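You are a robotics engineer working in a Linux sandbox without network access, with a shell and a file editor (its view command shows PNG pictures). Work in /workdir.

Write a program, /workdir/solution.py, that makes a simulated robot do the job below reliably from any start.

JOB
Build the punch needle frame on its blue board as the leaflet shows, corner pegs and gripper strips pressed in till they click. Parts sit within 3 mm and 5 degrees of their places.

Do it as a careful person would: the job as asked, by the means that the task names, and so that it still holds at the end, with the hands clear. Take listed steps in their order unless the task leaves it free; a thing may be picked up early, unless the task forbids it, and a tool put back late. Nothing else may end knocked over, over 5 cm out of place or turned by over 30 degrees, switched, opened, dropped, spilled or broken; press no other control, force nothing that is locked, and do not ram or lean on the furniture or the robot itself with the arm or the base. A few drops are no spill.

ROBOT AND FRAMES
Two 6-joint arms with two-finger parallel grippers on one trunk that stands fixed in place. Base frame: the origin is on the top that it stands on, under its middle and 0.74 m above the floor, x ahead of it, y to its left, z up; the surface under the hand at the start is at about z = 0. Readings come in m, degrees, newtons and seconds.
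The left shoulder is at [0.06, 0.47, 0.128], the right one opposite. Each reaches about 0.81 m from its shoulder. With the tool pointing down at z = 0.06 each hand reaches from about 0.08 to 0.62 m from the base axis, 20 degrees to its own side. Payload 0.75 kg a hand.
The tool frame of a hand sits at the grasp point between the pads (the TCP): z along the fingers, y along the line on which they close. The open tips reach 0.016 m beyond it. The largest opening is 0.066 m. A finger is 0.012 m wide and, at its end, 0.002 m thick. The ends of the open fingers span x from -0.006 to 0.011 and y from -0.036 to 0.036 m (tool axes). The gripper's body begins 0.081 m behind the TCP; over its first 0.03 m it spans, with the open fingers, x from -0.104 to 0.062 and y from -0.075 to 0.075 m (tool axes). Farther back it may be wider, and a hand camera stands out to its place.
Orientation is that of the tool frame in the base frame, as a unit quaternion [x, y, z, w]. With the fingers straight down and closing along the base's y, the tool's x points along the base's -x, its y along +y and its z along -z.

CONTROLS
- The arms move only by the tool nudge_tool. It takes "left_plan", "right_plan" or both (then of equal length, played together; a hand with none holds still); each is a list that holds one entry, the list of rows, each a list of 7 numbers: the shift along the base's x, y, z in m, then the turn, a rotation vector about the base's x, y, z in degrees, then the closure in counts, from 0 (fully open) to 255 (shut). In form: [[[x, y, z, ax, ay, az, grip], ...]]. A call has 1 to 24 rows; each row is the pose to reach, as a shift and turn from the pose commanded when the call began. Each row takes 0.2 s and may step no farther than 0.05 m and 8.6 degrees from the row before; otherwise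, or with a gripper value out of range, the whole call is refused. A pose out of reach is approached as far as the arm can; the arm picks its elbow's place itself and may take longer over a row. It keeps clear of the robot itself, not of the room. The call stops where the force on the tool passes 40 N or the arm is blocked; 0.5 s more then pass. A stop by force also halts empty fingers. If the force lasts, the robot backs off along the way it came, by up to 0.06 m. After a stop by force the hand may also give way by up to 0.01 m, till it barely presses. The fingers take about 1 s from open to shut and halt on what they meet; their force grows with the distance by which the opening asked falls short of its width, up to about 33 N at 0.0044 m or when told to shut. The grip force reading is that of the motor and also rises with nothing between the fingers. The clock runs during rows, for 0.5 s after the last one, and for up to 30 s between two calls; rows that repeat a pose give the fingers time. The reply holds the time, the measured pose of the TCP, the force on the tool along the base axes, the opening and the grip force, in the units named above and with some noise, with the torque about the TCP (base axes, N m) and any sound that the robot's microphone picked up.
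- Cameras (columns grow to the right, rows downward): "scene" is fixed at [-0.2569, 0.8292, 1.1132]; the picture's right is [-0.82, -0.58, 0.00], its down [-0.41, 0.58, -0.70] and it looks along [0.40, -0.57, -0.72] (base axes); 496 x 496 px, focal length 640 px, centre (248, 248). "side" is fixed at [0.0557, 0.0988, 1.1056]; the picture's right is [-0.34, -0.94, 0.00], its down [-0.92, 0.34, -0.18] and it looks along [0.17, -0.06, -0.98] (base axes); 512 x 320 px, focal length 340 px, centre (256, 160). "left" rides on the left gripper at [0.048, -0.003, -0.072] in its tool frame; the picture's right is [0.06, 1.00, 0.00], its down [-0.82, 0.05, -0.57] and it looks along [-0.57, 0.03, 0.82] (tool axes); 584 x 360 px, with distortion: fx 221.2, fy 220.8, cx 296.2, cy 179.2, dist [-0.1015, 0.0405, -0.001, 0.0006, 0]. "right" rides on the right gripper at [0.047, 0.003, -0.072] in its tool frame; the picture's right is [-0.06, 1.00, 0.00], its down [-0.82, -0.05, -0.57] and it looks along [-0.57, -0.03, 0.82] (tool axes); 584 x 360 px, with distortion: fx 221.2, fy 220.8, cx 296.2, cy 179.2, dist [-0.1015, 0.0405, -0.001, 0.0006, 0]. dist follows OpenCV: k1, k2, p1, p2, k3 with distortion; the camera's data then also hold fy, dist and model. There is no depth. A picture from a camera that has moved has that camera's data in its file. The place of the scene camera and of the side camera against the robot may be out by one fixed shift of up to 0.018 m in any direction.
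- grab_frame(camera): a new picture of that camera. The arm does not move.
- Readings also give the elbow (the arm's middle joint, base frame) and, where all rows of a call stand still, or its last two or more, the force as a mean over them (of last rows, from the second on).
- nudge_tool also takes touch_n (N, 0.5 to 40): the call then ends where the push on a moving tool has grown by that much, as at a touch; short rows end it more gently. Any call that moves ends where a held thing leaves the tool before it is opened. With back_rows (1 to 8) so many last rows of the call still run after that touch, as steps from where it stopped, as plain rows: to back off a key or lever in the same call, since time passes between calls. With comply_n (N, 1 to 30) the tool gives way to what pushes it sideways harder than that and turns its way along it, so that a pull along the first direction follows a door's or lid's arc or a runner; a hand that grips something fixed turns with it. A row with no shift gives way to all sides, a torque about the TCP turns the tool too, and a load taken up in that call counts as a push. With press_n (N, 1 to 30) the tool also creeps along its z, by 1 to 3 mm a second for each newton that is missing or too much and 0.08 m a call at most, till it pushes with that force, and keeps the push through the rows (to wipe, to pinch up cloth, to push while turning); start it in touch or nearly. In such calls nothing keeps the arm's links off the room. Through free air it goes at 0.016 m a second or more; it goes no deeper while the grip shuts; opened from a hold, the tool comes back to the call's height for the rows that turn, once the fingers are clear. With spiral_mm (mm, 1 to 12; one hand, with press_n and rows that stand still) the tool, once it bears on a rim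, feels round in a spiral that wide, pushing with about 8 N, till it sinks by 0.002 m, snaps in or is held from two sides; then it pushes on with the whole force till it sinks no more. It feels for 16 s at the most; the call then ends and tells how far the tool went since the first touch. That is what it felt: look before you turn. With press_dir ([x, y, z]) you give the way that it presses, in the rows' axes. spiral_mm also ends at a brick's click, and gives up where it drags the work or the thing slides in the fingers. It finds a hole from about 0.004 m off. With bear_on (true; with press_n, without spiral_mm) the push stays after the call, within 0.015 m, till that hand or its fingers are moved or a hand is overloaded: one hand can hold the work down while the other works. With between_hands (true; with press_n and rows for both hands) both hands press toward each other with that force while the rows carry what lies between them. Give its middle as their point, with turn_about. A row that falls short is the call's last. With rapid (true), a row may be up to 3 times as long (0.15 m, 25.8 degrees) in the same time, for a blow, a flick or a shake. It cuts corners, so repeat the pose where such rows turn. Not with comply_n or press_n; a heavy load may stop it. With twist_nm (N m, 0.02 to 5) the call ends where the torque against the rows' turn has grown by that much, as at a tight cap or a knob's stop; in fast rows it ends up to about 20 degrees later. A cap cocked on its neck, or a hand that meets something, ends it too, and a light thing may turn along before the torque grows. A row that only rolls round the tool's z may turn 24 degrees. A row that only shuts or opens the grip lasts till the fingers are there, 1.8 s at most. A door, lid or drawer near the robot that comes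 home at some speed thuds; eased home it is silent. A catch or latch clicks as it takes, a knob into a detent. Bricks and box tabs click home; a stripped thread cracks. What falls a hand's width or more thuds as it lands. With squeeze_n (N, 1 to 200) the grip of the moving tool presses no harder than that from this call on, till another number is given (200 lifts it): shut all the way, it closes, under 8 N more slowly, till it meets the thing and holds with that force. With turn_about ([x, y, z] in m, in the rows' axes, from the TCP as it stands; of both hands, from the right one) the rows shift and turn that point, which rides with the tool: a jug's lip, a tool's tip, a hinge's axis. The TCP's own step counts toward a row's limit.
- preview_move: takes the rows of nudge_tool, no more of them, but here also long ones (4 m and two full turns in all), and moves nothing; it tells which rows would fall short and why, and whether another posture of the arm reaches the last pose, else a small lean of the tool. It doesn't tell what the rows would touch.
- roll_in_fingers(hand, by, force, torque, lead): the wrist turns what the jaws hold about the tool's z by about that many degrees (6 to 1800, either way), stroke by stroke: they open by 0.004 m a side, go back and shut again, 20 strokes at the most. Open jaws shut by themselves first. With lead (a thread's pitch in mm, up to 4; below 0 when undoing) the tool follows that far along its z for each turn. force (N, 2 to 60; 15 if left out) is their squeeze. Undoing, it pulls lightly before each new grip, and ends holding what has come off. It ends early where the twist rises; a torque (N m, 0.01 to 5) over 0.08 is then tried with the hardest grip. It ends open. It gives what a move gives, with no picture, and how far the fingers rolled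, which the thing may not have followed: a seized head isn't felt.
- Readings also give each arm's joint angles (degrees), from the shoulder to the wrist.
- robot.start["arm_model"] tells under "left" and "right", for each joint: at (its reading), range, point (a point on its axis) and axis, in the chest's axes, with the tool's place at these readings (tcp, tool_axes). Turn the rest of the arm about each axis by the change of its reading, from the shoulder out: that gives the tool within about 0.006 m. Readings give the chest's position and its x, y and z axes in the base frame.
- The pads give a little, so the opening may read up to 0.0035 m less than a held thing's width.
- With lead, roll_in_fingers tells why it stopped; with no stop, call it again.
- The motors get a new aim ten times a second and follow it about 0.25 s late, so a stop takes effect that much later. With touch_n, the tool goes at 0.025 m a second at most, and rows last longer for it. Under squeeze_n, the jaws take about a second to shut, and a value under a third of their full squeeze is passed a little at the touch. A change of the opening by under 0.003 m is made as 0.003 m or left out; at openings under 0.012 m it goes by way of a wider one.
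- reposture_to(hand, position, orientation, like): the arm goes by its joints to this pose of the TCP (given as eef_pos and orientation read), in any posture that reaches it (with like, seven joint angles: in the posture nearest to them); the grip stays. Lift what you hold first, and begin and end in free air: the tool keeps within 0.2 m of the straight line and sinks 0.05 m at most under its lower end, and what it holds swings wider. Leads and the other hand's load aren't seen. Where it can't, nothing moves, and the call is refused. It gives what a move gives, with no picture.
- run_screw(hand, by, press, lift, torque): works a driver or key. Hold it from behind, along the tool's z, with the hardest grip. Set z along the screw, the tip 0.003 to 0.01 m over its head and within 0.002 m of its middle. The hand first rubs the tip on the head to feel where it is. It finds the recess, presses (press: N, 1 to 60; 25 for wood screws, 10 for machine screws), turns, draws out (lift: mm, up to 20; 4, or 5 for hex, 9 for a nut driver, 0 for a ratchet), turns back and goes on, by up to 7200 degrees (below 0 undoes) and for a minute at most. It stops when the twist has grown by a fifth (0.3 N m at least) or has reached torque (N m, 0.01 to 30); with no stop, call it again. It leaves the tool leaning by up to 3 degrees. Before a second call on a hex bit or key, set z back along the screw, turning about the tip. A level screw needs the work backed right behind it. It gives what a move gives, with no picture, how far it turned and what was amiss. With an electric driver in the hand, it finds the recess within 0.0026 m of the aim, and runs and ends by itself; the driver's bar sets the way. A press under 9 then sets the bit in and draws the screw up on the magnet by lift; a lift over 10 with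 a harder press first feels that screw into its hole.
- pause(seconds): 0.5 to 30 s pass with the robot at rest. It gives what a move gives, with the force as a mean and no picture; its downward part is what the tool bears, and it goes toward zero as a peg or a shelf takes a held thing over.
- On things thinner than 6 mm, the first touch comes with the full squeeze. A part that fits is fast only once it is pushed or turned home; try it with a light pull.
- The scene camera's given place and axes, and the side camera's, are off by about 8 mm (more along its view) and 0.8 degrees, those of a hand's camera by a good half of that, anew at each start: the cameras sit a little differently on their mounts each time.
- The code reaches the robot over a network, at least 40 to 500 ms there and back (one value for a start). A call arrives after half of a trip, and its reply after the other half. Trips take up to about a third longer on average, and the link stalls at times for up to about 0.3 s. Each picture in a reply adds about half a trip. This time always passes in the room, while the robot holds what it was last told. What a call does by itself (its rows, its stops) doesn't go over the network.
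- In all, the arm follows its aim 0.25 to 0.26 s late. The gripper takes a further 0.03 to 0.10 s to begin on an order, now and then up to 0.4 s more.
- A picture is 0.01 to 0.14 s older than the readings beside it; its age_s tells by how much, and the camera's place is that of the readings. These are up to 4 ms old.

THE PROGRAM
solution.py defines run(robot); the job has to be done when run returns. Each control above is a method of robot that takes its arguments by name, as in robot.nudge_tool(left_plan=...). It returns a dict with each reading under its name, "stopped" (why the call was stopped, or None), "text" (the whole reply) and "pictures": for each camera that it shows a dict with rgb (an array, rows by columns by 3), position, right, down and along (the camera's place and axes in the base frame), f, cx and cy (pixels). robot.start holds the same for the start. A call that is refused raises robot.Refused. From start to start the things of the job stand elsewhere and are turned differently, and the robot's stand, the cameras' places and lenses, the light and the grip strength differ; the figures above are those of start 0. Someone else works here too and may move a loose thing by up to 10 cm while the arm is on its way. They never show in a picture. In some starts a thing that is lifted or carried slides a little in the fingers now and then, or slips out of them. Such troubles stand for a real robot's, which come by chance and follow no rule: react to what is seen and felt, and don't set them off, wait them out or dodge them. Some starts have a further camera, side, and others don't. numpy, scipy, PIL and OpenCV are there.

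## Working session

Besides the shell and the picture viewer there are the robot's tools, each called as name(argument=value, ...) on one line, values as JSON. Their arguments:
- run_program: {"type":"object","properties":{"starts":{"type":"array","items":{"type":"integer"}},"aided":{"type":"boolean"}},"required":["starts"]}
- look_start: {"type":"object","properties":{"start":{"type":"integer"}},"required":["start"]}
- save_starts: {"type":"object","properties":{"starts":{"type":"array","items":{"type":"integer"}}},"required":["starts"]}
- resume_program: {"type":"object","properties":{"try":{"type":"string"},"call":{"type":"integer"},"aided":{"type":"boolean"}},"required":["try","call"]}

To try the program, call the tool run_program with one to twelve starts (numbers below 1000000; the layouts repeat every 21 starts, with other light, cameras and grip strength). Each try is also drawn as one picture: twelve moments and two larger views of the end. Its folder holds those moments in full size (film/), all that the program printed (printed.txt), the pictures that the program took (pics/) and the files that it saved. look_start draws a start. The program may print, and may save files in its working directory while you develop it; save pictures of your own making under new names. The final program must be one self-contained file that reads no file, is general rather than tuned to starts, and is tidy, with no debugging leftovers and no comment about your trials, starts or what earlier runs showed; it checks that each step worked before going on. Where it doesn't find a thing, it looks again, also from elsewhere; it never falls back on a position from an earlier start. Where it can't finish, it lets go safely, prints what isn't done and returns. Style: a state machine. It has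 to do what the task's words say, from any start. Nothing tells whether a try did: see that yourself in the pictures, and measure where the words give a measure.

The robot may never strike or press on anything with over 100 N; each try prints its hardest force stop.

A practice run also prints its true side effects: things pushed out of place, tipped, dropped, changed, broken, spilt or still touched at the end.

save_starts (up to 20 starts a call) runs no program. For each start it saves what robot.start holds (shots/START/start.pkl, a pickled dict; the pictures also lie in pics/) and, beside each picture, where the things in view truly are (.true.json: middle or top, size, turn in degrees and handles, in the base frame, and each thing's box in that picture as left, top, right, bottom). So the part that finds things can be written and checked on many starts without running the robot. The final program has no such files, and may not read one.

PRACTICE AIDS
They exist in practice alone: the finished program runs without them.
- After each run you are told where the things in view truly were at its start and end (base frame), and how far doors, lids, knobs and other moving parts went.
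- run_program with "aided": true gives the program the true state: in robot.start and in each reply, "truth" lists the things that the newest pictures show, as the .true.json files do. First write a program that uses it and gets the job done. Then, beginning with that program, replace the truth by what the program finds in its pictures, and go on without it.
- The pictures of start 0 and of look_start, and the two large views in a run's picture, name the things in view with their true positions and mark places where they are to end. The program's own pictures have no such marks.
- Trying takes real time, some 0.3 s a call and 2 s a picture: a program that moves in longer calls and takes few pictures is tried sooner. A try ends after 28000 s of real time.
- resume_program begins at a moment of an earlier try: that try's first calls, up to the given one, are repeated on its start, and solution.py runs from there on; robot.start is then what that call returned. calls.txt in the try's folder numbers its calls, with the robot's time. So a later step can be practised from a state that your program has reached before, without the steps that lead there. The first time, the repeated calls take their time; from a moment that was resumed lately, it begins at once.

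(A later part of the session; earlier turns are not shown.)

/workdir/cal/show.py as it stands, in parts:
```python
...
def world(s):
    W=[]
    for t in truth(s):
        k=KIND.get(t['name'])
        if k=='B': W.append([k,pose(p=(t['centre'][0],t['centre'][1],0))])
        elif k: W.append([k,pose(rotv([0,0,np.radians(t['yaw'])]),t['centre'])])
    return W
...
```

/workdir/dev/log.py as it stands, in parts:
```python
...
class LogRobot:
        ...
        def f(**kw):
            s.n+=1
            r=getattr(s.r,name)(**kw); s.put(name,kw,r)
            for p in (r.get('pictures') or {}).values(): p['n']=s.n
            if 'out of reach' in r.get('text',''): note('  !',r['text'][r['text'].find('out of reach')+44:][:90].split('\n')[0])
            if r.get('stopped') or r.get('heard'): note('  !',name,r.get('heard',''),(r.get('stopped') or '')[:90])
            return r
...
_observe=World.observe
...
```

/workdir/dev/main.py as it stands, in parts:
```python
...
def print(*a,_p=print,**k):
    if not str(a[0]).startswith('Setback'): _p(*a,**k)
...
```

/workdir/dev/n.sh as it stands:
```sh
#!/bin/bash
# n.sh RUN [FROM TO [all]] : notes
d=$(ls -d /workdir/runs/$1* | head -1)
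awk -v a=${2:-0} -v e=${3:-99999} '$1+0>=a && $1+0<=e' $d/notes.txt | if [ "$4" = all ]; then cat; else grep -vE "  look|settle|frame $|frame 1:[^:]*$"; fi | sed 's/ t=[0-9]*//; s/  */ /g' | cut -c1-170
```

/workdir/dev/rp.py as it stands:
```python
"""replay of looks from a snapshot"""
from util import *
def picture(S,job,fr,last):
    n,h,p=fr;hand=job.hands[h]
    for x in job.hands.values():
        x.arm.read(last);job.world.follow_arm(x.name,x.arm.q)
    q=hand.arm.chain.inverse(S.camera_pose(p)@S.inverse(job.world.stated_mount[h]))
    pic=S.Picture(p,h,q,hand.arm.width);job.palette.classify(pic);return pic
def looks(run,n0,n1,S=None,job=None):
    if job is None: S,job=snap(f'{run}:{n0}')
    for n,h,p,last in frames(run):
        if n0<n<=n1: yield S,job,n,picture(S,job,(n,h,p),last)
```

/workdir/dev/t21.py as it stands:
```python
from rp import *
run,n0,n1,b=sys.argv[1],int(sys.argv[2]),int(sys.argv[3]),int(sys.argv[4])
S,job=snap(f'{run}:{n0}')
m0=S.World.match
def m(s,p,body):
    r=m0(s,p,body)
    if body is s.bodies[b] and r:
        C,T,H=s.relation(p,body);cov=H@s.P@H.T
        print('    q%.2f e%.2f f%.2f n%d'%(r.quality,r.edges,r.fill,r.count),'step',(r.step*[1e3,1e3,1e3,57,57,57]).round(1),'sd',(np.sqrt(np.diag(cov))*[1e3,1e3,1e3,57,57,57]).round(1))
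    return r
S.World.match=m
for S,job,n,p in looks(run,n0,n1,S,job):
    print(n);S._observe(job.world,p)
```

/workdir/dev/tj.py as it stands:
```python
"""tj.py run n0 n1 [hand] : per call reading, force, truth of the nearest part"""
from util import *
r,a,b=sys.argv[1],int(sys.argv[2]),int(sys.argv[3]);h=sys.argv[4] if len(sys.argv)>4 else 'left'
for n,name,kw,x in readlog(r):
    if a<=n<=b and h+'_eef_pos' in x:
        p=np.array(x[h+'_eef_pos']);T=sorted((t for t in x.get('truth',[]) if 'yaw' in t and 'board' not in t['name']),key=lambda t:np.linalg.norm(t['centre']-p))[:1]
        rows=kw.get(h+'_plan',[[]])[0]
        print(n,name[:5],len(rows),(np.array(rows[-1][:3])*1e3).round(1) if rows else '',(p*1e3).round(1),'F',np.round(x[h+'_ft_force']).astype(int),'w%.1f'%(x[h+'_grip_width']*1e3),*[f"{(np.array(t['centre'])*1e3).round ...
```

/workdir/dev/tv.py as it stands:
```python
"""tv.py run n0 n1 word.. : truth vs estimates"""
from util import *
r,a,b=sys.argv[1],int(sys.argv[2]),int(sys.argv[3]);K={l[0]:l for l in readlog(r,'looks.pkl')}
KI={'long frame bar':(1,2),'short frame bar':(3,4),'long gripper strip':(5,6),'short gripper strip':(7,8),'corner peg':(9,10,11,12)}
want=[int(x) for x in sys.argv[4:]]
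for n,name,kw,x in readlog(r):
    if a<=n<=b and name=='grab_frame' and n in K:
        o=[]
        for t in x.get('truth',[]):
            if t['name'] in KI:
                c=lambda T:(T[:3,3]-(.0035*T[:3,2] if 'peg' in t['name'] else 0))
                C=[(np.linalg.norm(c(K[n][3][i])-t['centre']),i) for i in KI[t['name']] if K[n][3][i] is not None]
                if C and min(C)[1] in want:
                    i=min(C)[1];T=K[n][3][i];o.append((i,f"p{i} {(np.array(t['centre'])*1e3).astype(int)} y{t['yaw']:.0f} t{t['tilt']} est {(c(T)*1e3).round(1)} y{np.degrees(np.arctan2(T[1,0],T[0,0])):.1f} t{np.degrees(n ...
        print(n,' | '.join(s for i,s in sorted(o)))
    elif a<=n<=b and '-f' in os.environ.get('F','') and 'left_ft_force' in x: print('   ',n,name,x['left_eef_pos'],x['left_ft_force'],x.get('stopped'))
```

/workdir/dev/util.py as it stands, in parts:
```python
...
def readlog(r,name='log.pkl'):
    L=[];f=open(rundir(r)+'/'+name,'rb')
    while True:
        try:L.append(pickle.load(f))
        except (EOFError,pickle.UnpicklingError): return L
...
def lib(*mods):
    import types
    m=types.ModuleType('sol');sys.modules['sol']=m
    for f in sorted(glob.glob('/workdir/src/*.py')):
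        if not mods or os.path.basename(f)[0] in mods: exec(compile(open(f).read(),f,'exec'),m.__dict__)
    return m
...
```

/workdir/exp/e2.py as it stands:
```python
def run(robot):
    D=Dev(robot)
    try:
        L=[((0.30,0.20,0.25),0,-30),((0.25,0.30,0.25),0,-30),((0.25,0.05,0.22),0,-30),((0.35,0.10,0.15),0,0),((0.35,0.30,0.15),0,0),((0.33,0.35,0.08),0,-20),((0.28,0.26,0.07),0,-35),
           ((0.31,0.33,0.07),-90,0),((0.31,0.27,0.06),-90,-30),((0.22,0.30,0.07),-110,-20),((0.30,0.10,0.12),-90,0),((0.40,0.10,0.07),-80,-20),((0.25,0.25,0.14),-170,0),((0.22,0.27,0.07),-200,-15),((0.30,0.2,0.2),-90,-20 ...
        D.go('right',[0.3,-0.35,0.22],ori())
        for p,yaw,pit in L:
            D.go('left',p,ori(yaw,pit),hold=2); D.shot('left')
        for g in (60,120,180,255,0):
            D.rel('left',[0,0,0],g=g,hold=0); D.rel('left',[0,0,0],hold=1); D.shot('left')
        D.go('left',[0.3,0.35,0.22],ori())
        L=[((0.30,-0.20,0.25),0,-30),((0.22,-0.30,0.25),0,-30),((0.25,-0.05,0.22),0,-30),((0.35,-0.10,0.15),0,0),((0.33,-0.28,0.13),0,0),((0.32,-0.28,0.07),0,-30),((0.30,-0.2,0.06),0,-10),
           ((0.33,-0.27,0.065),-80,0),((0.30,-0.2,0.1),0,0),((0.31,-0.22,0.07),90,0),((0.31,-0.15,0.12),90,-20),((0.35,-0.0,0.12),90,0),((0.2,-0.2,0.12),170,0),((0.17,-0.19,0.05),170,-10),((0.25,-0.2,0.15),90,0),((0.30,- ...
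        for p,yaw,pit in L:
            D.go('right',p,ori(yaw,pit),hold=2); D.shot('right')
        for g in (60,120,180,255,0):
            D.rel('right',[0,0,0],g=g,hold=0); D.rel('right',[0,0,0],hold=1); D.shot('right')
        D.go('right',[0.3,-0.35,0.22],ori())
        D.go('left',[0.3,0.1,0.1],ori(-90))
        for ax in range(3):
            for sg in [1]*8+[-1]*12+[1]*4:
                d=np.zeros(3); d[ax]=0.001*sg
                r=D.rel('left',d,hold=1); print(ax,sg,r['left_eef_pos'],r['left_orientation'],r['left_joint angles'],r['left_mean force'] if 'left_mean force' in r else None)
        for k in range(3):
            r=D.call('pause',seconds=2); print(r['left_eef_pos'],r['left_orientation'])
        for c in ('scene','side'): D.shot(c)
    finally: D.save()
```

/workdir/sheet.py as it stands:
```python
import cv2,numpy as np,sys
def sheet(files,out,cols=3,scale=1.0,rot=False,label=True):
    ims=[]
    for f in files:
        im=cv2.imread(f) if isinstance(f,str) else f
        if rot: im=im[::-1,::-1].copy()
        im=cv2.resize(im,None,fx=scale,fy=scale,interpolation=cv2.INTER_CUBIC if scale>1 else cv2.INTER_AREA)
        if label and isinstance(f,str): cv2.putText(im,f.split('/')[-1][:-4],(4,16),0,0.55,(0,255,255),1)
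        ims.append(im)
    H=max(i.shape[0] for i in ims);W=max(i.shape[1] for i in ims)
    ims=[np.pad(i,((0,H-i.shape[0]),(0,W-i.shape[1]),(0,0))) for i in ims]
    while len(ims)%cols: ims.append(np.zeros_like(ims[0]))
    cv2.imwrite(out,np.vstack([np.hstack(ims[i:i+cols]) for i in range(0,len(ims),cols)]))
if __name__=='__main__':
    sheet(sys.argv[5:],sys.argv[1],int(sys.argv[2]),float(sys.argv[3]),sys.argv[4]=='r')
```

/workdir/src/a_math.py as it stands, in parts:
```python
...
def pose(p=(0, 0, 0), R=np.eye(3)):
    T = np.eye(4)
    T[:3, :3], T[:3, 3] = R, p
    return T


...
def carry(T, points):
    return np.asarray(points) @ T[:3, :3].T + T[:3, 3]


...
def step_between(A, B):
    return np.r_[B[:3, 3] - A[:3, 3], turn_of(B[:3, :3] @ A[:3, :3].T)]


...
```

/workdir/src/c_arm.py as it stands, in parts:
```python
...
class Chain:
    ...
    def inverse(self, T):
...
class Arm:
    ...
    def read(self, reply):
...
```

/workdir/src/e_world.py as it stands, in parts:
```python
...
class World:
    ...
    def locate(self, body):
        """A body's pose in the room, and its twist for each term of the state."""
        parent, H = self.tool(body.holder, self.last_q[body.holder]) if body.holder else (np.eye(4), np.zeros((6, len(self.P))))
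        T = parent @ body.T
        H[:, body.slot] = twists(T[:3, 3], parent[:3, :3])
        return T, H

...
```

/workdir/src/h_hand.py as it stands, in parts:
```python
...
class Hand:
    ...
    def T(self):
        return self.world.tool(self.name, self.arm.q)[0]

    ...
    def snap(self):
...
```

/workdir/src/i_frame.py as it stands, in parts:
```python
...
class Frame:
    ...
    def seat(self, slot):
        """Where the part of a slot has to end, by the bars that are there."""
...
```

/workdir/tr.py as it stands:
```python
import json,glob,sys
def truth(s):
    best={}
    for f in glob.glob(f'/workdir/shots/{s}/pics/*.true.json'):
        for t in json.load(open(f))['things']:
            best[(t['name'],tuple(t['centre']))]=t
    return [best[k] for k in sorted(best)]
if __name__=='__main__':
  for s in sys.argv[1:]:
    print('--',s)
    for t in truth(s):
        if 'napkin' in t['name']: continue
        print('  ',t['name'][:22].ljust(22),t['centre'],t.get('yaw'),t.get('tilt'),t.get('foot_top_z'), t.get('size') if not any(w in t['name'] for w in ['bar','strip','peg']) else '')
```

```bash
cd /workdir/dev; ./n.sh 035_start132 755 790 all | cut -c1-150; ./n.sh 035_start132 860 1000 all | grep -E "frame|PICK|SET|5:|FIT" | cut -c1-130;  python3 tv.py 035_start132 770 985 5 | cut -c1-200 | awk 'NR%3==0'
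```

```text
757 look l 0:0.93 8:0.88 6:0.99 7:0.83 1:0.85 2:1.00 3:0.98 12:0.94 5:0.89
757 GAUGE s9
760 look l 0:1.00 3:0.96 12:1.00 2:0.98 4:0.87 10:1.00 5:0.97
760 frame 1:[0.6 0.6 0.2] 9:[0. 0.9 2. ]
760 PRESS s9
763 look l 0:1.00 3:0.86 12:0.87 2:0.98 4:0.92 5:0.97 10:0.92
768 look l 3:0.77 12:0.94 2:0.91 4:0.87 10:0.95 5:0.92
770 settle 0.48 (1)
774 ! nudge_tool snap 
775 push True -0.7/9/3 -0.1/15/3 -0.2/21/2 -0.8/21/3 1.8/-2/6 drift [ 0.9 -1.8]
779 look l 0:1.00 2:0.99 5:0.97 3:0.89 4:0.89 12:0.81 10:0.93
779 frame 1:[0.6 0.5 0.2] 9:[0.1 0.1 0.1]C
779 PICK p6 [right c3.8 o32 g[12. 0. 0.8] at]
783 look r 0:1.00 8:0.95 6:1.00 3:0.97 12:0.94 2:0.97 9:0.97 1:0.97
787 look r 0:1.00 8:1.00 6:1.00 3:0.92
865 look r 0:1.00 8:0.98 3:0.80 9:0.90 12:0.85 1:0.89 2:0.95 7:0.97 5:0.16 6:0.64 4:0.66
865 frame 1:[1.3 2.7 1.3]
869 frame 1:[1.2 2.7 1.3]
869 PICK p8 [right c2.0 o32 g[-12. 0. 0.8] at]
873 look r 0:1.00 3:0.93 12:0.90 2:0.98 5:0.15 6:0.65 4:0.92 10:0.93 11:0.81 8:0.94 1:0.88
877 look r 0:1.00 3:0.95 12:0.80 2:0.95 5:0.02 4:0.86 10:0.71 8:0.95
886 look r 0:1.00 3:0.90 2:1.00 5:1.00 4:0.90 10:0.93 8h:0.90
886 frame 1:[3.5 1.3 2.5]
886 FIT s11 p8 [right c0.6 o32 g[-14.3 0. 2.6] at[0.3 0.04 0.04]]
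890 look r 3:1.00 8h:0.94 2:0.99 5:0.95
925 look r 0:1.00 2:0.99 1:0.97 5:0.97 3:0.95 4:1.00 12:0.97 8:0.99
930 look l 0:0.85 3:0.92 12:1.00 9:0.94 2:1.00 5:0.92 1:0.97 6:1.00 7:1.00 8:0.93
930 frame 1:[0.1 0.6 1.3] 11:[0. 0.4 1.8]
933 look l 0:1.00 3:0.97 12:0.96 2:1.00 5:0.97 1:0.83 4:0.99 8:1.00
951 look l 0:1.00 2:0.98 5:0.97 3:0.95 4:1.00 8:1.00 12:0.92
951 frame 1:[0. 0.4 1.2] 11:[0.2 0.1 0.2]C
951 PICK p7 [right c6.4 o32 g[42. -0. -0.8] at]
955 look r 0:1.00 3:0.90 12:0.90 2:0.98 5:0.94 8:0.79 4:0.91 7:0.96
967 frame 1:[0. 0.4 1.2]
967 SET_DOWN p7 [right c5.6 o32 g[37. 1.1 -8.1] at[ 0.38 -0.21 0.01]]
977 frame 1:[0. 0.4 1.2]
977 PICK p5 [left c2.5 o20 g[0. 0. 0.8] at]
982 look l 0:1.00 2:1.00 1:1.00 6:0.89 4:0.97 10:1.00 5:0.87
986 look l 0:1.00 2:1.00 1:1.00 4:0.98 10:0.97 5:0.92
994 frame 1:[1.9 5.7 0.9]
994 FIT s9 p5 [left c1.3 o32 g[ 0.5 0.1 -0.8] at[0.38 0.14 0.04]]
787 p5 [375 140  35] y-90 t0 est [378.2 142.   33.8] y89.9 t0.3
807 p5 [375 140  35] y-90 t0 est [378.2 142.   33.8] y89.9 t0.4
826 p5 [375 140  35] y-90 t0 est [378.3 141.9  33.8] y89.9 t0.4
842 p5 [375 140  35] y-90 t0 est [378.5 142.2  33.7] y89.9 t0.7
861 p5 [375 140  35] y-90 t0 est [378.6 141.9  33.6] y89.9 t0.8
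873 p5 [375 140  35] y-90 t0 est [378.5 141.9  33.6] y89.9 t0.8
890 p5 [375 140  35] y-90 t0 est [378.5 141.9  33.7] y89.8 t0.9
899 p5 [375 140  35] y-90 t0 est [378.5 141.8  33.7] y89.8 t0.9
910 p5 [375 140  35] y-90 t0 est [378.5 141.8  33.7] y89.8 t0.9
930 p5 [375 140  35] y-91 t0 est [378.4 141.8  33.6] y89.8 t1.0
951 p5 [375 140  35] y-91 t0 est [378.1 141.8  33.7] y89.8 t1.0
967 p5 [375 140  35] y-91 t0 est [384.3 141.8  32.6] y90.4 t1.3
982 p5 [375 140  35] y-91 t0 est [377.9 141.8  33. ] y89.6 t0.9
```

```bash
cd /workdir/dev; ./n.sh 035_start134 1270 1660 | grep -vE "insert|PICK|GAUGE" | cut -c1-130;  python3 tv.py 035_start134 1310 1430 7 3 4| cut -c1-200 | awk 'NR%2==0'
```

```text
1291 take w12.4 [ 0.4 0. 5.5 0. -0. 0. ] (13)
1294 FIT s10 p7 [left c0.1 o32 g[-11.6 -0.1 6.1] at[0.29 0.23 0.04]]
1312 lower [[1.3, -1.4, -2.8], [1.3, -1.6, -3.2]] F[-3. 2. 3.] (2)
1317 push False -0.4/14/1 0.0/14/2 0.6/-0/2 drift [ 1.4 -0.7]
1343 take w12.7 [-0.4 0. -0.1 0. -0.2 0. ] (13)
1346 FIT s10 p7 [left c0.5 o32 g[12.3 0.1 1.1] at[0.29 0.23 0.04]]
1364 lower [[-0.5, 0.4, -1.9], [-0.5, 0.4, -3.8]] F[-0. 1. 9.] (2)
1369 push False 0.0/14/2 -0.4/16/3 0.3/4/1 drift [ 0.4 -0.7]
1391 take w13.0 [ 1.8 0. 0.4 0. -0.1 0. ] (11)
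1394 FIT s10 p7 [left c0.5 o32 g[10.2 -0. 0.9] at[0.29 0.23 0.04]]
1411 lower [[-1.5, 1.3, -1.9], [-1.5, 1.5, -2.4]] F[-2. 2. 12.] (2)
1416 push False -0.1/17/1 -0.2/19/2 0.6/5/4 drift [ 1.3 -0. ]
1439 take w12.7 [-0.5 0. -0.4 0. 0. 0. ] (8)
1442 FIT s10 p7 [left c0.6 o32 g[12.4 0. 0.5] at[0.29 0.23 0.04]]
1460 lower [[-0.2, -0.3, -1.7], [-0.2, -0.3, -0.5]] F[-3. 2. 12.] (2)
1471 lower [[1.5, -0.5, -2.2], [1.5, -1.0, 0.2]] F[-4. 1. 11.] (2)
1491 lower [[-0.1, -1.4, -2.3], [-0.1, -0.7, -0.6]] F[-1. 2. 7.] (2)
1496 push False -0.1/16/1 -0.1/19/2 0.3/2/1 drift [ 0.9 -1. ]
1519 take w13.0 [-0.6 0. 0.9 0. -0. 0. ] (12)
1522 FIT s10 p7 [left c0.4 o32 g[12.5 0. 1.6] at[0.3 0.23 0.04]]
1546 lower [[-2.2, -0.6, -1.8], [-2.2, 0.3, -0.8]] F[-2. -1. 13.] (2)
1566 lower [[-0.9, 1.3, -2.4], [-0.9, 1.1, -1.1]] F[-4. 2. 13.] (2)
1571 push False 0.0/16/2 -0.1/20/2 0.4/1/2 drift [ 0.3 -0.1]
1592 take w13.0 [-1.6 0. 0.1 0. -0.2 0. ] (10)
1595 FIT s10 p7 [left c0.5 o32 g[13. 0. 1.1] at[0.29 0.23 0.04]]
1611 lower [[-1.4, 1.0, -1.8], [-1.4, 0.6, -2.9]] F[ 1. -0. 4.] (1)
1616 push False -0.3/9/2 -0.5/18/1 0.5/3/2 drift [ 0. -0.9]
1624 frame 1:[0.1 0. 0.6] 10:[0.9 0.2 2.4]
1624 PRESS s10
1637 ! nudge_tool snap 
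1638 push True -0.4/16/1 -0.1/18/1 0.0/20/2 -1.0/25/2 0.4/3/2 drift [0.1 0.1]
1642 frame 1:[1.5 1.7 2.8] 10:[0.2 0.4 0.6]C
1642 INSPECT
1657 final 0:[0. 0. 0.2] 1:[0.2 0.1 1.1] 2:[0.1 0.4 0.2] 3:[0.1 0.2 0.4] 4:[0.2 0. 0.4] 5:[0.3 0.3 0.1] 6:[0. 0.3 0.3] 7:[0.1 0.2 
1657 FINISH
1658 END cpu 99 setbacks 4
1322 p3 [296  33  20] y1 t0 est [295.1  34.1  19.5] y-179.0 t0.5 | p4 [294 233  20] y1 t0 est [291.5 234.1  20. ] y-179.1 t0.2 | p7 [297 228  39] y-180 t1 est [293.2 229.8  35.5] y-179.0 t0.6
1330 p3 [296  33  20] y1 t0 est [295.5  34.2  19.5] y-179.0 t0.5 | p4 [294 233  20] y1 t0 est [291.7 234.2  19.8] y-179.1 t0.1 | p7 [297 228  39] y-180 t1 est [295.1 229.9  37.4] y-179.0 t0.8
1346 p3 [296  33  20] y1 t0 est [295.6  34.3  19.5] y-179.0 t0.5 | p4 [294 233  20] y1 t0 est [291.8 234.2  19.7] y-179.1 t0.1 | p7 [297 229  73] y180 t1 est [295.6 230.5  70.8] y-179.8 t0.5
1352 p3 [296  33  20] y1 t0 est [295.5  34.2  19.5] y-179.0 t0.5 | p4 [294 233  20] y1 t0 est [291.9 234.2  19.7] y-179.1 t0.1 | p7 [244 236  72] y-179 t0 est [241.9 236.7  69.3] y-178.8 t0.4
1358 p3 [296  33  20] y1 t0 est [295.5  34.3  19.5] y-179.0 t0.5 | p4 [294 233  20] y1 t0 est [289.7 234.1  20.1] y-179.1 t0.1 | p7 [292 232  45] y-179 t0 est [290.2 233.9  42.8] y-178.9 t0.3
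1374 p3 [296  33  20] y1 t0 est [295.8  34.   19.5] y-178.9 t0.5 | p4 [294 233  20] y1 t0 est [290.4 234.   20.1] y-179.0 t0.1 | p7 [292 233  38] y-179 t2 est [290.5 233.9  34.8] y-178.9 t1.4
1380 p3 [296  33  20] y1 t0 est [295.7  34.1  19.5] y-178.9 t0.5 | p4 [294 233  20] y1 t0 est [291.7 234.   19.8] y-179.0 t0.2 | p7 [292 233  38] y-179 t2 est [290.1 234.1  36.2] y-178.8 t2.5
1394 p3 [296  33  20] y1 t0 est [295.8  34.2  19.5] y-178.9 t0.5 | p4 [294 233  20] y1 t0 est [291.8 234.1  19.8] y-179.0 t0.2 | p7 [293 231  73] y-179 t1 est [290.8 232.7  71.5] y-178.6 t1.7
1401 p3 [296  33  20] y1 t0 est [295.7  34.1  19.5] y-179.0 t0.5 | p4 [294 233  20] y1 t0 est [291.7 234.   19.8] y-179.0 t0.2 | p7 [342 233  70] y1 t1 est [340.  234.   68.2] y1.3 t0.2
1407 p3 [296  33  20] y1 t0 est [295.6  34.1  19.5] y-179.0 t0.5 | p4 [294 233  20] y1 t0 est [297.5 234.6  19.7] y-179.2 t1.8 | p7 [295 234  40] y0 t3 est [292.8 235.1  38.4] y0.7 t2.1
1421 p3 [296  33  20] y1 t0 est [295.9  34.1  19.5] y-179.0 t0.6 | p4 [294 233  20] y1 t0 est [300.3 234.   21.5] y-178.9 t2.9 | p7 [299 232  37] y0 t2 est [295.6 234.   35.2] y1.0 t4.8
```

```bash
cd /workdir/dev; python3 tv.py 035_start134 1280 1324 7 4| cut -c1-200;  python3 tj.py 035_start134 1306 1322 | cut -c1-140; ./n.sh 035_start134 1272 1324 all | grep look; python3 mv.py 035 2>&1 | head -20; cat mv.py
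```

```text
1282 p4 [294 233  20] y1 t0 est [292.  234.   19.8] y-178.9 t0.2 | p7 [239 -46  15] y15 t0 est [238.5 -45.2  13.7] y15.1 t0.0
1294 p4 [294 233  20] y1 t0 est [292.  234.   19.8] y-178.9 t0.2 | p7 [239 -49  71] y15 t1 est [240.  -48.4  68.8] y15.1 t1.3
1298 p4 [294 233  20] y1 t0 est [292.  233.9  19.8] y-178.9 t0.2 | p7 [224 232  70] y-179 t1 est [221.2 232.7  67.7] y-178.8 t0.7
1301 p4 [294 233  20] y1 t0 est [291.4 233.9  20. ] y-179.1 t0.1 | p7 [344 231  71] y-179 t1 est [339.7 232.6  65.3] y-179.0 t2.4
1304 p4 [294 233  20] y1 t0 est [291.5 233.9  20. ] y-179.1 t0.1 | p7 [296 232  65] y-179 t2 est [291.9 233.6  60.3] y-179.1 t1.3
1307 p4 [294 233  20] y1 t0 est [291.4 233.9  20. ] y-179.1 t0.1 | p7 [293 233  45] y-179 t3 est [289.4 233.8  40.8] y-178.7 t0.4
1314 p4 [294 233  20] y1 t0 est [291.4 233.9  20. ] y-179.1 t0.1 | p7 [296 229  39] y-179 t2 est [292.2 230.6  34.7] y-179.0 t0.2
1322 p4 [294 233  20] y1 t0 est [291.5 234.1  20. ] y-179.1 t0.2 | p7 [297 228  39] y-180 t1 est [293.2 229.8  35.5] y-179.0 t0.6
1306 pause 0  [298.4 230.5  65.3] F [0 0 2] w12.7 [293 233  45] y-179 t3 
1308 nudge 2 [ 5.8 -5.7  4. ] [300.5 228.4  63.9] F [-4  4  0] w12.7 [295 230  44] y-179 t3 
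1309 nudge 2 [-3.3  3.3  6.2] [299.8 229.   65.1] F [ 6 -5 -1] w12.7 [294 231  45] y-179 t3 
1310 nudge 2 [ 4.6 -4.5  5.2] [300.2 228.6  65.6] F [ 1  1 -4] w12.7 [295 230  45] y-179 t3 
1311 nudge 4 [ -2.1   2.1 -17.2] [301.  227.6  60. ] F [-4  4 -1] w12.7 [295 230  40] y-179 t2 
1312 nudge 4 [-0.3  0.3 -2.4] [301.2 227.4  58.8] F [-3  2  3] w12.7 [296 230  39] y-179 t2 
1313 pause 0  [301.4 227.2  58.6] F [-4  3  4] w12.7 [296 230  39] y-179 t2 
1315 nudge 4 [-2.3  1.2 -5.2] [302.2 226.5  58.2] F [ 0  1 14] w12.7 [296 229  39] y-179 t2 
1316 nudge 4 [-0.6  0.6 -3.2] [302.5 226.2  58.2] F [-1  2 14] w12.7 [297 228  39] y-179 t2 
1317 nudge 4 [ 4.1 -4.1 13.2] [302.8 226.5  58.8] F [0 2 0] w12.7 [297 229  39] y-179 t2 
1318 nudge 2 [0. 0. 0.] [303.  226.2  59.1] F [-1  1 -1] w31.9 [297 228  39] y-180 t1 
1319 nudge 5 [ 0.2 -0.5 53.6] [302.4 225.4 104.7] F [ 0  0 -5] w31.9 [297 228  39] y-180 t1 
1320 nudge 2 [0. 0. 0.] [302.7 225.2 106.6] F [ 1 -1 -2] w65.9 [297 228  39] y-180 t1 
1321 pause 0  [302.9 225.  107. ] F [ 2 -1 -2] w65.9 [297 228  39] y-180 t1 
1273 look r 0:0.92 3:0.87 12:0.92 11:0.86 8:0.95 2:0.98 1:0.94 6:1.00 5:0.97 7:1.00
1278 look l 0:0.99 3:0.89 12:0.87 11:0.94 8:0.90 2:0.98 1:0.96 7:1.00 6:0.95 5:0.91
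1282 look l 0:0.95 3:0.88 11:1.00 7:0.97 2:0.91 1:0.98
1294 look l 0:1.00 3:0.87 12:0.81 2:1.00 1:0.95 6:0.96 7h:0.86
1298 look l 7h:0.88 12:0.97 2:0.95 6:0.96 4:0.95
1301 look l 7h:0.93 3:0.86 8:0.90 1:0.95 5:0.96 10:0.98 4:0.91
1304 look l 3:1.00 1:0.98 5:1.00 9:0.95 4:0.47 7h:0.93
1307 look l 7h:0.86 3:1.00 1:1.00 5:1.00 10:0.97 4:0.59
1314 look l 7h:0.96 3:1.00 1:1.00 5:0.93 10:0.88 4:0.61
1322 look l 2:0.94 1:1.00 6:1.00 5:0.95 3:0.97 8:0.91 4:0.70 10:0.96 9:0.89 7:1.00
035_start127 {None} ['n133 t202 long frame bar [0.217 0.127 0.024]->[0.376 0.128 0.02 ] hand 0.01', 'n134 t203 long frame bar [0.217 0.128 0.023]->[0.376 0.128 0.02 ] hand 0.01', 'n135 t203 long frame bar [0.217 0.128 0.023]->[0.376 0.128 0.02 ] hand 0.01']
035_start128 {None, 'snap'} ['n79 t154 long frame bar [0.218 0.135 0.022]->[0.33  0.082 0.02 ] hand 0.01', 'n80 t155 long frame bar [0.218 0.136 0.022]->[0.33  0.082 0.02 ] hand 0.01', 'n81 t155 long frame bar [0.218 0.136 0.022]->[0.33  0.082 0.02 ] hand 0.01']
035_start130 {None, 'snap'} []
035_start131 {None} ['n146 t231 short frame bar [0.38  0.335 0.02 ]->[0.307 0.335 0.02 ] hand 0.29']
035_start132 {None, 'snap', 'thud'} ['n130 t182 long frame bar [0.22  0.135 0.026]->[0.378 0.135 0.02 ] hand 0.01', 'n131 t183 long frame bar [0.22  0.135 0.025]->[0.378 0.135 0.02 ] hand 0.01', 'n132 t183 long frame bar [0.22  0.135 0.025]->[0.378 0.135 0.02 ] hand 0.01']
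035_start134 {None, 'snap'} []
035_start139 {None, 'snap'} ['n123 t184 short frame bar [0.398 0.311 0.02 ]->[0.307 0.285 0.02 ] hand 0.28']
035_start142 {None, 'snap'} ['n52 t105 long frame bar [0.128 0.179 0.017]->[0.076 0.194 0.012] hand 0.06', 'n131 t228 short frame bar [0.394 0.228 0.02 ]->[0.307 0.185 0.02 ] hand 0.25']
"""mv.py RUNPREFIX: jumps of things that no hand is near (truth)"""
from util import *
for d in sorted(x for p in sys.argv[1:] for x in glob.glob(f'/workdir/runs/{p}*')):
    known=[];o=[];heard=set()
    for n,name,kw,x in readlog(d):
        heard.add(x.get('heard'))
        if 'left_eef_pos' in x: H=np.array([x['left_eef_pos'],x['right_eef_pos']]);tt=x['t']
        if name=='start': known=[[t['name'],np.array(t['centre'])] for t in x.get('truth',[])];continue
        if n>150: continue
        for t in x.get('truth',[]):
            c=np.array(t['centre']);K=[k for k in known if k[0]==t['name']]
            if not K: continue
            k=min(K,key=lambda k:np.linalg.norm(k[1]-c));j=np.linalg.norm(k[1]-c)
            if j>.008 and abs(c[2]-k[1][2])<.01 and c[2]<.025 and np.linalg.norm(H-c,axis=1).min()>.03: o.append(f"n{n} t{tt:.0f} {t['name']} {k[1]}->{c} hand {np.linalg.norm(H-k[1],axis=1).min():.2f}")
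            if j>.008 and abs(c[2]-k[1][2])<.01 or j<.008: k[1]=c
    print(d.split('/')[-1],heard,o[:3])
```

```bash
cd /workdir/dev; export OMP_NUM_THREADS=1; python3 t21.py 035_start134 1294 1314 7; python3 - <<'E'
from rp import *
S,job=snap('035_start134:1294')
sl=job.frame.slots[10];p=job.world.bodies[7]
print(job.frame.seat(sl)[:3,3],sl.hosts[0].part.T[:3,3],job.world.bodies.index(sl.hosts[0].part))
L={l[0]:l for l in readlog('035_start134')}
for n in range(1306,1314):
    x=L[n][3]
    if 'left_orientation' in x:
        job.hands['left'].arm.read(x);T=job.hands['left'].T
        print(n,(np.array(x['left_eef_pos'])*1e3).round(1),((T@p.T)[:3,3]*1e3).round(1),np.degrees(job.hands['left'].arm.q).round(2))
E
```

```text
1298
    q0.88 e0.88 f1.00 n86 step [ 0.1 -0.   0.2 -0.2  0.1 -0. ] sd [0.2 0.2 0.4 0.5 0.3 0.1]
1301
    q0.75 e0.75 f1.00 n87 step [-0.1  0.2  0.  -0.1  0.1 -0.2] sd [0.1 0.1 0.3 0.5 0.3 0.1]
    q0.95 e0.95 f1.00 n87 step [-1.2  0.5 -2.1  1.4  1.6 -0.4] sd [4.1 0.6 3.3 1.2 6.8 1.1]
1304
    q0.92 e0.92 f1.00 n89 step [-0.1 -0.2  0.4  0.5 -0.7  0.3] sd [0.2 0.2 0.7 0.9 0.7 0.1]
1307
    q0.87 e0.87 f1.00 n87 step [-0.  -0.2  0.5 -0.2 -0.4  0.3] sd [0.1 0.1 0.5 0.7 0.5 0.1]
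    q0.93 e0.93 f1.00 n87 step [ 0.3 -0.4  2.6 -0.3 -2.   0.7] sd [4.1 0.6 3.4 1.4 6.9 1.2]
1314
    q0.96 e0.96 f1.00 n79 step [ 0.  -0.2  0.3 -0.5 -0.2  0.2] sd [0.1 0.1 0.4 0.6 0.4 0.1]
[0.29 0.23 0.03] [0.29 0.23 0.02] 4
1306 [298.4 230.5  65.3] [291.  235.1  41.7] [-44.81  13.5  108.89  -0.63  53.85 130.96]
1308 [300.5 228.4  63.9] [293.1 233.   40.3] [-44.81  14.15 108.38  -0.63  53.72 130.96]
1309 [299.8 229.   65.1] [292.4 233.5  41.5] [-44.77  13.82 108.54  -0.73  53.81 131.05]
1310 [300.2 228.6  65.6] [292.9 233.1  42. ] [-44.82  13.73 108.55  -0.63  53.65 131.18]
1311 [301.  227.6  60. ] [293.5 232.4  36.5] [-44.88  15.03 108.08  -0.57  53.7  131.21]
1312 [301.2 227.4  58.8] [293.6 232.2  35.4] [-44.87  15.3  108.    -0.57  53.68 131.21]
1313 [301.4 227.2  58.6] [293.8 232.   35.2] [-44.87  15.37 107.96  -0.57  53.66 131.21]
```

```bash
cd /workdir/dev; export OMP_NUM_THREADS=1; python3 - <<'E'
from rp import *
K={l[0]:l for l in readlog('035_start134','looks.pkl')}
np.set_printoptions(precision=4,suppress=True)
for n in (1307,1314): print(n,K[n][3][4][:3],K[n][3][7][:3],sep='\n')
E
./n.sh 035_start134 1304 1317 all; sed -n '/def insert/,/return False/p' ../src/k_job.py
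```

```text
1307
[[-0.9999  0.0161 -0.0023  0.2914]
 [-0.0161 -0.9999 -0.0003  0.2339]
 [-0.0023 -0.0002  1.      0.02  ]]
[[-0.9997  0.0219 -0.0055  0.2894]
 [-0.0219 -0.9998  0.0034  0.2338]
 [-0.0054  0.0035  1.      0.0408]]
1314
[[-0.9999  0.016  -0.0023  0.2914]
 [-0.016  -0.9999 -0.0003  0.2339]
 [-0.0023 -0.0002  1.      0.02  ]]
[[-0.9999  0.0173  0.0005  0.2922]
 [-0.0173 -0.9998  0.0029  0.2306]
 [ 0.0005  0.0029  1.      0.0347]]
1304 look l 3:1.00 1:0.98 5:1.00 9:0.95 4:0.47 7h:0.93
1307 look l 7h:0.86 3:1.00 1:1.00 5:1.00 10:0.97 4:0.59
1310 settle 0.26 (3)
1312 lower [[1.3, -1.4, -2.8], [1.3, -1.6, -3.2]] F[-3. 2. 3.] (2)
1314 look l 7h:0.96 3:1.00 1:1.00 5:0.93 10:0.88 4:0.61
1314 insert True (10)
1317 push False -0.4/14/1 0.0/14/2 0.6/-0/2 drift [ 1.4 -0.7]
    def insert(self, hand, aim):
        """Feels a peg into its hole or a strip into its groove, trying a little aside after a miss; true if it went in."""
        part = hand.load
        attempts, depth, leans = (8, 0.0022, 3) if part.kind == "peg" else (3, 0.0015, 2)
        for attempt in range(attempts):
            for height in (0.016, 0.005) if attempt else (0.005,):
                hand.slide(shifted(aim(), Z * height), stride=0.006)
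                hand.look()
            marks, aside = carry(part.T, MARKS[part.kind]), turn(Z * 2.4 * attempt) @ X * 0.0007 * (attempt > 1)
            hand.line_up(shifted(aim(), aside), marks, 0.0005)
            hand.lower(aim(), marks, 0.0022, leans)
            hand.look()
            if hand.height_over(aim(), marks) < -depth:
                return True
        return False
```

```bash
cd /workdir/dev; export OMP_NUM_THREADS=1; python3 - <<'E'
from rp import *
S,job=snap('035_start134:1294')
np.set_printoptions(precision=4,suppress=True)
sl=job.frame.slots[10];p=job.world.bodies[7]
for S,job,n,pic in looks('035_start134',1294,1314,S,job):
    S._observe(job.world,pic);h=job.hands['left']
    print(n,np.degrees(pic.q-h.arm.q),job.world.locate(p)[0][:3,3],(h.T@p.T)[:3,3],job.frame.seat(sl)[:3,3],job.world.bodies[4].T[:3,3])
E
```

```text
1298 [-0.2285  0.1108 -0.0792 -0.0985 -0.1828 -0.2227] [0.2212 0.2327 0.0677] [0.2218 0.2345 0.0679] [0.292  0.234  0.0336] [0.292  0.2339 0.0198]
1301 [-0.1288  0.0511 -0.041  -0.2145 -0.0838 -0.0329] [0.3397 0.2326 0.0654] [0.3403 0.2341 0.0655] [0.2914 0.2339 0.0338] [0.2914 0.2339 0.02  ]
1304 [-0.1096  0.0118 -0.0057 -0.1553 -0.1521 -0.0307] [0.2922 0.2335 0.0603] [0.2926 0.2348 0.0603] [0.2914 0.2339 0.0338] [0.2914 0.2339 0.02  ]
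1307 [-0.1588  0.0826 -0.0279 -0.178  -0.101  -0.1547] [0.2894 0.2338 0.0408] [0.2901 0.2352 0.0412] [0.2914 0.2339 0.0338] [0.2914 0.2339 0.02  ]
1314 [-0.1398  0.0859 -0.1027 -0.22   -0.012  -0.0974] [0.2925 0.2306 0.0349] [0.2931 0.2321 0.0349] [0.2914 0.2339 0.0338] [0.2914 0.2339 0.02  ]
```

```bash
cd /workdir/dev; export OMP_NUM_THREADS=1; cat > t22.py <<'E'
from util import *
S=lib('a')
from scipy.spatial.transform import Rotation as R
def cp(f):
    u,_,v=np.linalg.svd(np.array([f["right"],f["down"],f["along"]]).T);return S.pose(f["position"],u@v)
for d in sorted(x for p in sys.argv[1:] for x in glob.glob(f'/workdir/runs/{p}*')):
    M={'left':[],'right':[]};last=None
    for n,name,kw,x in readlog(d):
        if 'left_eef_pos' in x: last=x
        if name in('start','grab_frame'):
            for h,p in x['pictures'].items():
                if h in M:
                    T=S.pose(last[h+'_eef_pos'],R.from_quat(last[h+'_orientation']).as_matrix());M[h].append(S.inverse(T)@cp(p))
    for h in M:
        D=np.array([S.step_between(S.inverse(M[h][0]),S.inverse(m))*[1e3,1e3,1e3,57.3,57.3,57.3] for m in M[h][1:]])
        print(d[-3:],h,len(D),'median',np.median(D,0).round(2),'sd',D.std(0).round(2))
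E
python3 t22.py 035 034
```

```text
105 left 291 median [-0.43 -0.35 -0.36 -0.09 -0.03 -0.08] sd [0.45 0.42 0.3  0.07 0.07 0.06]
105 right 64 median [-0.18  0.36  0.39 -0.14  0.09  0.05] sd [0.47 0.51 0.32 0.07 0.06 0.05]
108 left 143 median [-0.29 -0.06 -0.28  0.06  0.03  0.01] sd [0.38 0.29 0.25 0.05 0.05 0.06]
108 right 72 median [-0.24 -0.11  0.05 -0.03 -0.06 -0.01] sd [0.36 0.3  0.28 0.06 0.05 0.05]
110 left 109 median [-0.15  0.36  0.33  0.12  0.05  0.03] sd [0.39 0.31 0.29 0.06 0.06 0.05]
110 right 47 median [ 0.14  0.02  0.29  0.03 -0.04  0.03] sd [0.29 0.34 0.23 0.05 0.06 0.05]
112 left 161 median [-0.38 -0.76 -0.51  0.19  0.1  -0.  ] sd [0.59 0.53 0.33 0.08 0.07 0.06]
112 right 61 median [-0.77 -0.03  0.16  0.11 -0.02  0.  ] sd [0.43 0.49 0.36 0.06 0.07 0.07]
127 left 84 median [-1.52 -0.08 -0.16  0.12  0.01 -0.04] sd [0.48 0.4  0.29 0.06 0.05 0.05]
127 right 8 median [ 0.11  0.51 -0.01  0.1  -0.1  -0.04] sd [0.27 0.59 0.24 0.04 0.05 0.03]
128 left 147 median [-0.02  0.82  0.3   0.03 -0.01  0.03] sd [0.55 0.45 0.36 0.08 0.07 0.06]
128 right 78 median [ 0.01  0.24  0.23  0.03 -0.06 -0.03] sd [0.45 0.36 0.31 0.08 0.08 0.05]
130 left 167 median [ 0.26 -0.82 -0.61  0.1  -0.11 -0.08] sd [0.5  0.45 0.32 0.07 0.06 0.06]
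130 right 34 median [-0.31 -0.11 -0.09 -0.08 -0.13 -0.03] sd [0.45 0.52 0.24 0.08 0.06 0.05]
131 left 156 median [-0.8  -0.16 -0.34 -0.07  0.05  0.  ] sd [0.48 0.48 0.4  0.08 0.08 0.07]
131 right 48 median [-0.26 -0.21  0.54 -0.07 -0.    0.04] sd [0.47 0.59 0.36 0.06 0.09 0.06]
132 left 248 median [ 0.01  0.66  0.01  0.02 -0.02  0.03] sd [0.6  0.54 0.32 0.05 0.05 0.05]
132 right 136 median [ 0.15  0.35  0.47  0.06 -0.05 -0.  ] sd [0.57 0.5  0.28 0.05 0.05 0.05]
134 left 229 median [-1.05 -0.52 -0.43  0.08 -0.13 -0.02] sd [0.65 0.44 0.38 0.06 0.06 0.05]
134 right 82 median [-0.81  0.26  0.41  0.05 -0.07 -0.03] sd [0.55 0.58 0.37 0.06 0.06 0.05]
139 left 122 median [-0.1  -0.36 -0.17  0.09  0.1  -0.01] sd [0.47 0.35 0.28 0.06 0.05 0.05]
139 right 69 median [-0.31  0.16  0.03  0.01  0.06  0.06] sd [0.33 0.32 0.27 0.06 0.05 0.06]
142 left 171 median [-0.41  0.2   0.18  0.02  0.04  0.09] sd [0.36 0.33 0.32 0.07 0.08 0.06]
142 right 182 median [-0.03 -0.11  0.07  0.11  0.03 -0.01] sd [0.34 0.41 0.28 0.07 0.07 0.05]
```

```bash
cd /workdir/dev; export OMP_NUM_THREADS=1; cat > t23.py <<'E'
from util import *
S=lib('a')
from scipy.spatial.transform import Rotation as R
def cp(f):
    u,_,v=np.linalg.svd(np.array([f["right"],f["down"],f["along"]]).T);return S.pose(f["position"],u@v)
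M=[];last=None;h='left'
for n,name,kw,x in readlog(sys.argv[1]):
    if 'left_eef_pos' in x: last=x
    if name in('start','grab_frame') and h in x['pictures']:
        p=x['pictures'][h]
        if n>1290 and not M[-1][0]>1290: print(list(x.keys()),p,last[h+'_eef_pos'],last[h+'_orientation'],x['text'][:300])
        T=S.pose(last[h+'_eef_pos'],R.from_quat(last[h+'_orientation']).as_matrix());M.append((n,T,cp(p),last[h+'_joint angles'] if h+'_joint angles' in last else None))
m=np.median([(S.inverse(T)@C)[:3,3] for n,T,C,q in M],0);print(m)
for n,T,C,q in M:
    if int(sys.argv[2])<=n<=int(sys.argv[3]) or n==0: print(n,(T[:3,3]*1e3).round(1),'d base',((C[:3,3]-S.carry(T,m))*1e3).round(2),q)
E
python3 t23.py 035_start134 1270 1500
```

```text
['stopped', 'text', 'taken', 'truth', 'pictures'] {'position': array([ 0.184, -0.07 ,  0.163]), 'right': array([-0.366,  0.929, -0.044]), 'down': array([0.759, 0.326, 0.563]), 'along': array([ 0.538,  0.173, -0.825]), 'f': 221.2, 'cx': 296.2, 'cy': 179.2, 'fy': 220.8, 'dist': array([-0.102,  0.041, -0.001,  0.001,  0.   ]), 'model': 'radial', 'age_s': 0.04} [0.2293, -0.0547, 0.0909] [-0.157, 0.987, -0.022, -0.002] taken
[ 0.047 -0.003 -0.071]
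0 [325.  141.4 250.3] d base [-0.57 -0.82  0.08] [51.1, 13.5, 0.0, 68.1, 0.1, 99.1, 51.0]
1278 [228.8 -49.4  74. ] d base [-0.79 -1.04 -0.04] [71.9, 41.9, 0.0, 55.3, 0.4, 81.7, 89.8]
1282 [226.6 -50.4  35.6] d base [-0.32 -0.8   0.  ] [72.1, 44.4, 0.0, 58.2, 0.5, 77.0, 89.9]
1294 [229.3 -54.7  90.9] d base [-0.46 -0.95  0.38] [71.9, 41.5, 0.0, 52.8, 0.7, 83.1, 89.8]
1298 [228.7 229.2  90.2] d base [-0.12 -0.57 -0.12] [54.9, -6.9, 0.0, 125.4, 0.1, 59.3, -120.5]
1301 [349.7 228.5  90.4] d base [ 0.01 -0.37 -0.13] [39.3, 7.7, 0.0, 107.5, 0.9, 63.0, -136.5]
1304 [300.6 229.3  84.9] d base [ 0.1  -0.06  0.04] [45.4, 1.0, 0.0, 117.4, -0.8, 58.3, -129.9]
1307 [298.4 230.5  65.3] d base [-0.12 -0.2  -0.36] [44.8, 2.3, 0.0, 120.1, 0.6, 53.8, -130.9]
1314 [301.4 227.2  58.6] d base [ 0.03 -0.32 -0.09] [44.9, 4.2, 0.0, 119.1, 0.6, 53.7, -131.3]
1322 [302.9 225.  107. ] d base [-0.37 -0.42  0.17] [44.9, -0.4, 0.0, 114.4, 0.7, 62.0, -131.2]
1327 [290.  204.2 105.1] d base [-0.24 -1.21 -0.09] [57.7, 18.2, 0.0, 94.1, -15.1, 92.2, 153.2]
1330 [286.5 226.5 100.2] d base [-0.4  -1.17 -0.37] [46.5, -0.5, 0.0, 115.9, 1.2, 63.2, 50.2]
1334 [285.6 226.2  62.9] d base [-0.61 -0.72  0.03] [46.6, 3.0, 0.0, 119.7, 1.2, 56.1, 50.1]
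1346 [287.  226.2  88. ] d base [-0.48 -1.02  0.14] [46.3, 0.6, 0.0, 117.2, 1.3, 60.8, 49.3]
1349 [354.8 231.4  84.6] d base [-0.6  -0.82  0.03] [38.6, 8.8, 0.0, 107.1, 0.8, 62.8, 42.5]
1352 [232.8 231.9  86.6] d base [-0.37 -0.97  0.06] [53.4, -5.8, 0.0, 125.0, 1.0, 59.9, 57.4]
1355 [280.9 229.4  77.4] d base [-0.36 -0.73 -0.02] [46.9, 1.0, 0.0, 119.0, 1.0, 59.4, 50.6]
1358 [282.1 229.3  60.3] d base [-0.44 -0.85  0.34] [46.8, 2.6, 0.0, 120.7, 1.0, 55.6, 50.7]
1366 [281.6 229.9  52.6] d base [-0.59 -0.75 -0.25] [46.6, 4.0, 0.0, 120.8, 1.5, 55.3, 50.0]
1374 [283.5 228.2  98.5] d base [-0.77 -1.19  0.11] [46.7, -0.3, 0.0, 116.0, 1.1, 64.1, 50.7]
1377 [289.8 204.2 108.2] d base [-0.15 -1.23 -0.16] [57.6, 18.2, 0.0, 93.6, -15.0, 93.0, 153.3]
1380 [282.8 228.4  97.3] d base [-0.72 -1.15 -0.22] [47.0, 0.7, 0.0, 115.1, 0.6, 65.6, 50.9]
1384 [282.9 228.3  64.4] d base [-0.66 -1.13 -0.26] [46.9, 3.6, 0.0, 118.5, 0.9, 58.9, 50.7]
1394 [284.6 227.9  88.6] d base [-0.52 -0.75  0.22] [46.5, 1.4, 0.0, 116.1, 1.1, 63.3, 50.9]
1398 [227.9 228.6  86.4] d base [-0.08 -0.29  0.15] [54.9, -6.4, 0.0, 125.6, 0.4, 58.9, -121.0]
1401 [347.2 230.   85.9] d base [-0.01 -0.26 -0.02] [39.5, 7.5, 0.0, 108.7, 0.8, 61.9, -136.2]
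1404 [297.7 226.4  76.1] d base [-0.29 -0.29 -0.24] [45.2, 3.2, 0.0, 116.5, 1.0, 59.4, -130.7]
1407 [299.2 230.4  55.8] d base [ 0.   -0.44 -0.05] [45.9, 5.0, 0.0, 118.7, -1.8, 55.3, -129.0]
1413 [301.5 229.   52.6] d base [-0.19 -0.4   0.14] [46.1, 5.8, 0.0, 118.3, -2.4, 55.0, -128.5]
1421 [301.8 226.1  99.3] d base [-0.15 -0.39 -0.  ] [46.2, 1.3, 0.0, 113.9, -1.8, 63.2, -129.3]
1426 [301.6 203.4 106.2] d base [ 0.11 -1.29 -0.3 ] [56.3, 19.3, 0.0, 92.1, -15.4, 92.7, 151.9]
1431 [302.7 227.6  96.8] d base [-0.33 -0.27  0.44] [45.9, 1.3, 0.0, 114.4, -1.7, 62.5, -129.0]
1435 [301.8 227.3  62.7] d base [-0.38 -0.    0.02] [46.2, 4.5, 0.0, 117.7, -2.4, 56.1, -128.3]
1442 [302.5 227.5  87.9] d base [-0.05 -0.22  0.23] [47.1, 3.3, 0.0, 113.8, -4.2, 63.2, -126.9]
1445 [230.9 227.8  84.5] d base [ 0.02 -0.3   0.06] [54.0, -5.3, 0.0, 124.8, 1.3, 59.4, -122.4]
1448 [351.2 228.8  89.2] d base [-0.18 -0.47  0.05] [38.7, 8.1, 0.0, 107.1, 1.9, 63.3, -138.2]
1451 [298.8 230.6  75.9] d base [-0.16 -0.44 -0.21] [44.1, 2.9, 0.0, 117.0, 1.9, 59.2, -132.7]
1454 [307.3 228.5  57.9] d base [ 0.   -0.36  0.22] [43.4, 5.7, 0.0, 117.1, 1.9, 55.8, -133.3]
1462 [306.4 228.1  53.5] d base [ 0.01 -0.66 -0.14] [43.5, 6.5, 0.0, 117.1, 1.9, 55.7, -133.2]
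1465 [306.8 224.4  72.4] d base [ 0.07 -0.17  0.01] [43.9, 4.3, 0.0, 115.9, 1.8, 57.9, -132.8]
1468 [301.8 229.   58.3] d base [-0.08 -0.7  -0.11] [44.8, 6.1, 0.0, 116.5, 0.3, 58.0, -131.1]
1473 [306.3 226.7  53.4] d base [-0.05 -0.35  0.05] [44.5, 7.7, 0.0, 115.4, 0.3, 58.1, -131.3]
1476 [304.5 228.   70.5] d base [-0.42 -0.41  0.07] [44.5, 4.8, 0.0, 115.6, 0.3, 59.4, -131.1]
1479 [303.9 228.5  60.9] d base [-0.38 -0.77 -0.06] [44.6, 5.8, 0.0, 116.4, 0.3, 57.8, -131.8]
1493 [304.2 226.6  53.5] d base [-0.04 -0.42  0.09] [44.7, 7.2, 0.0, 116.2, 0.4, 57.3, -131.7]
```

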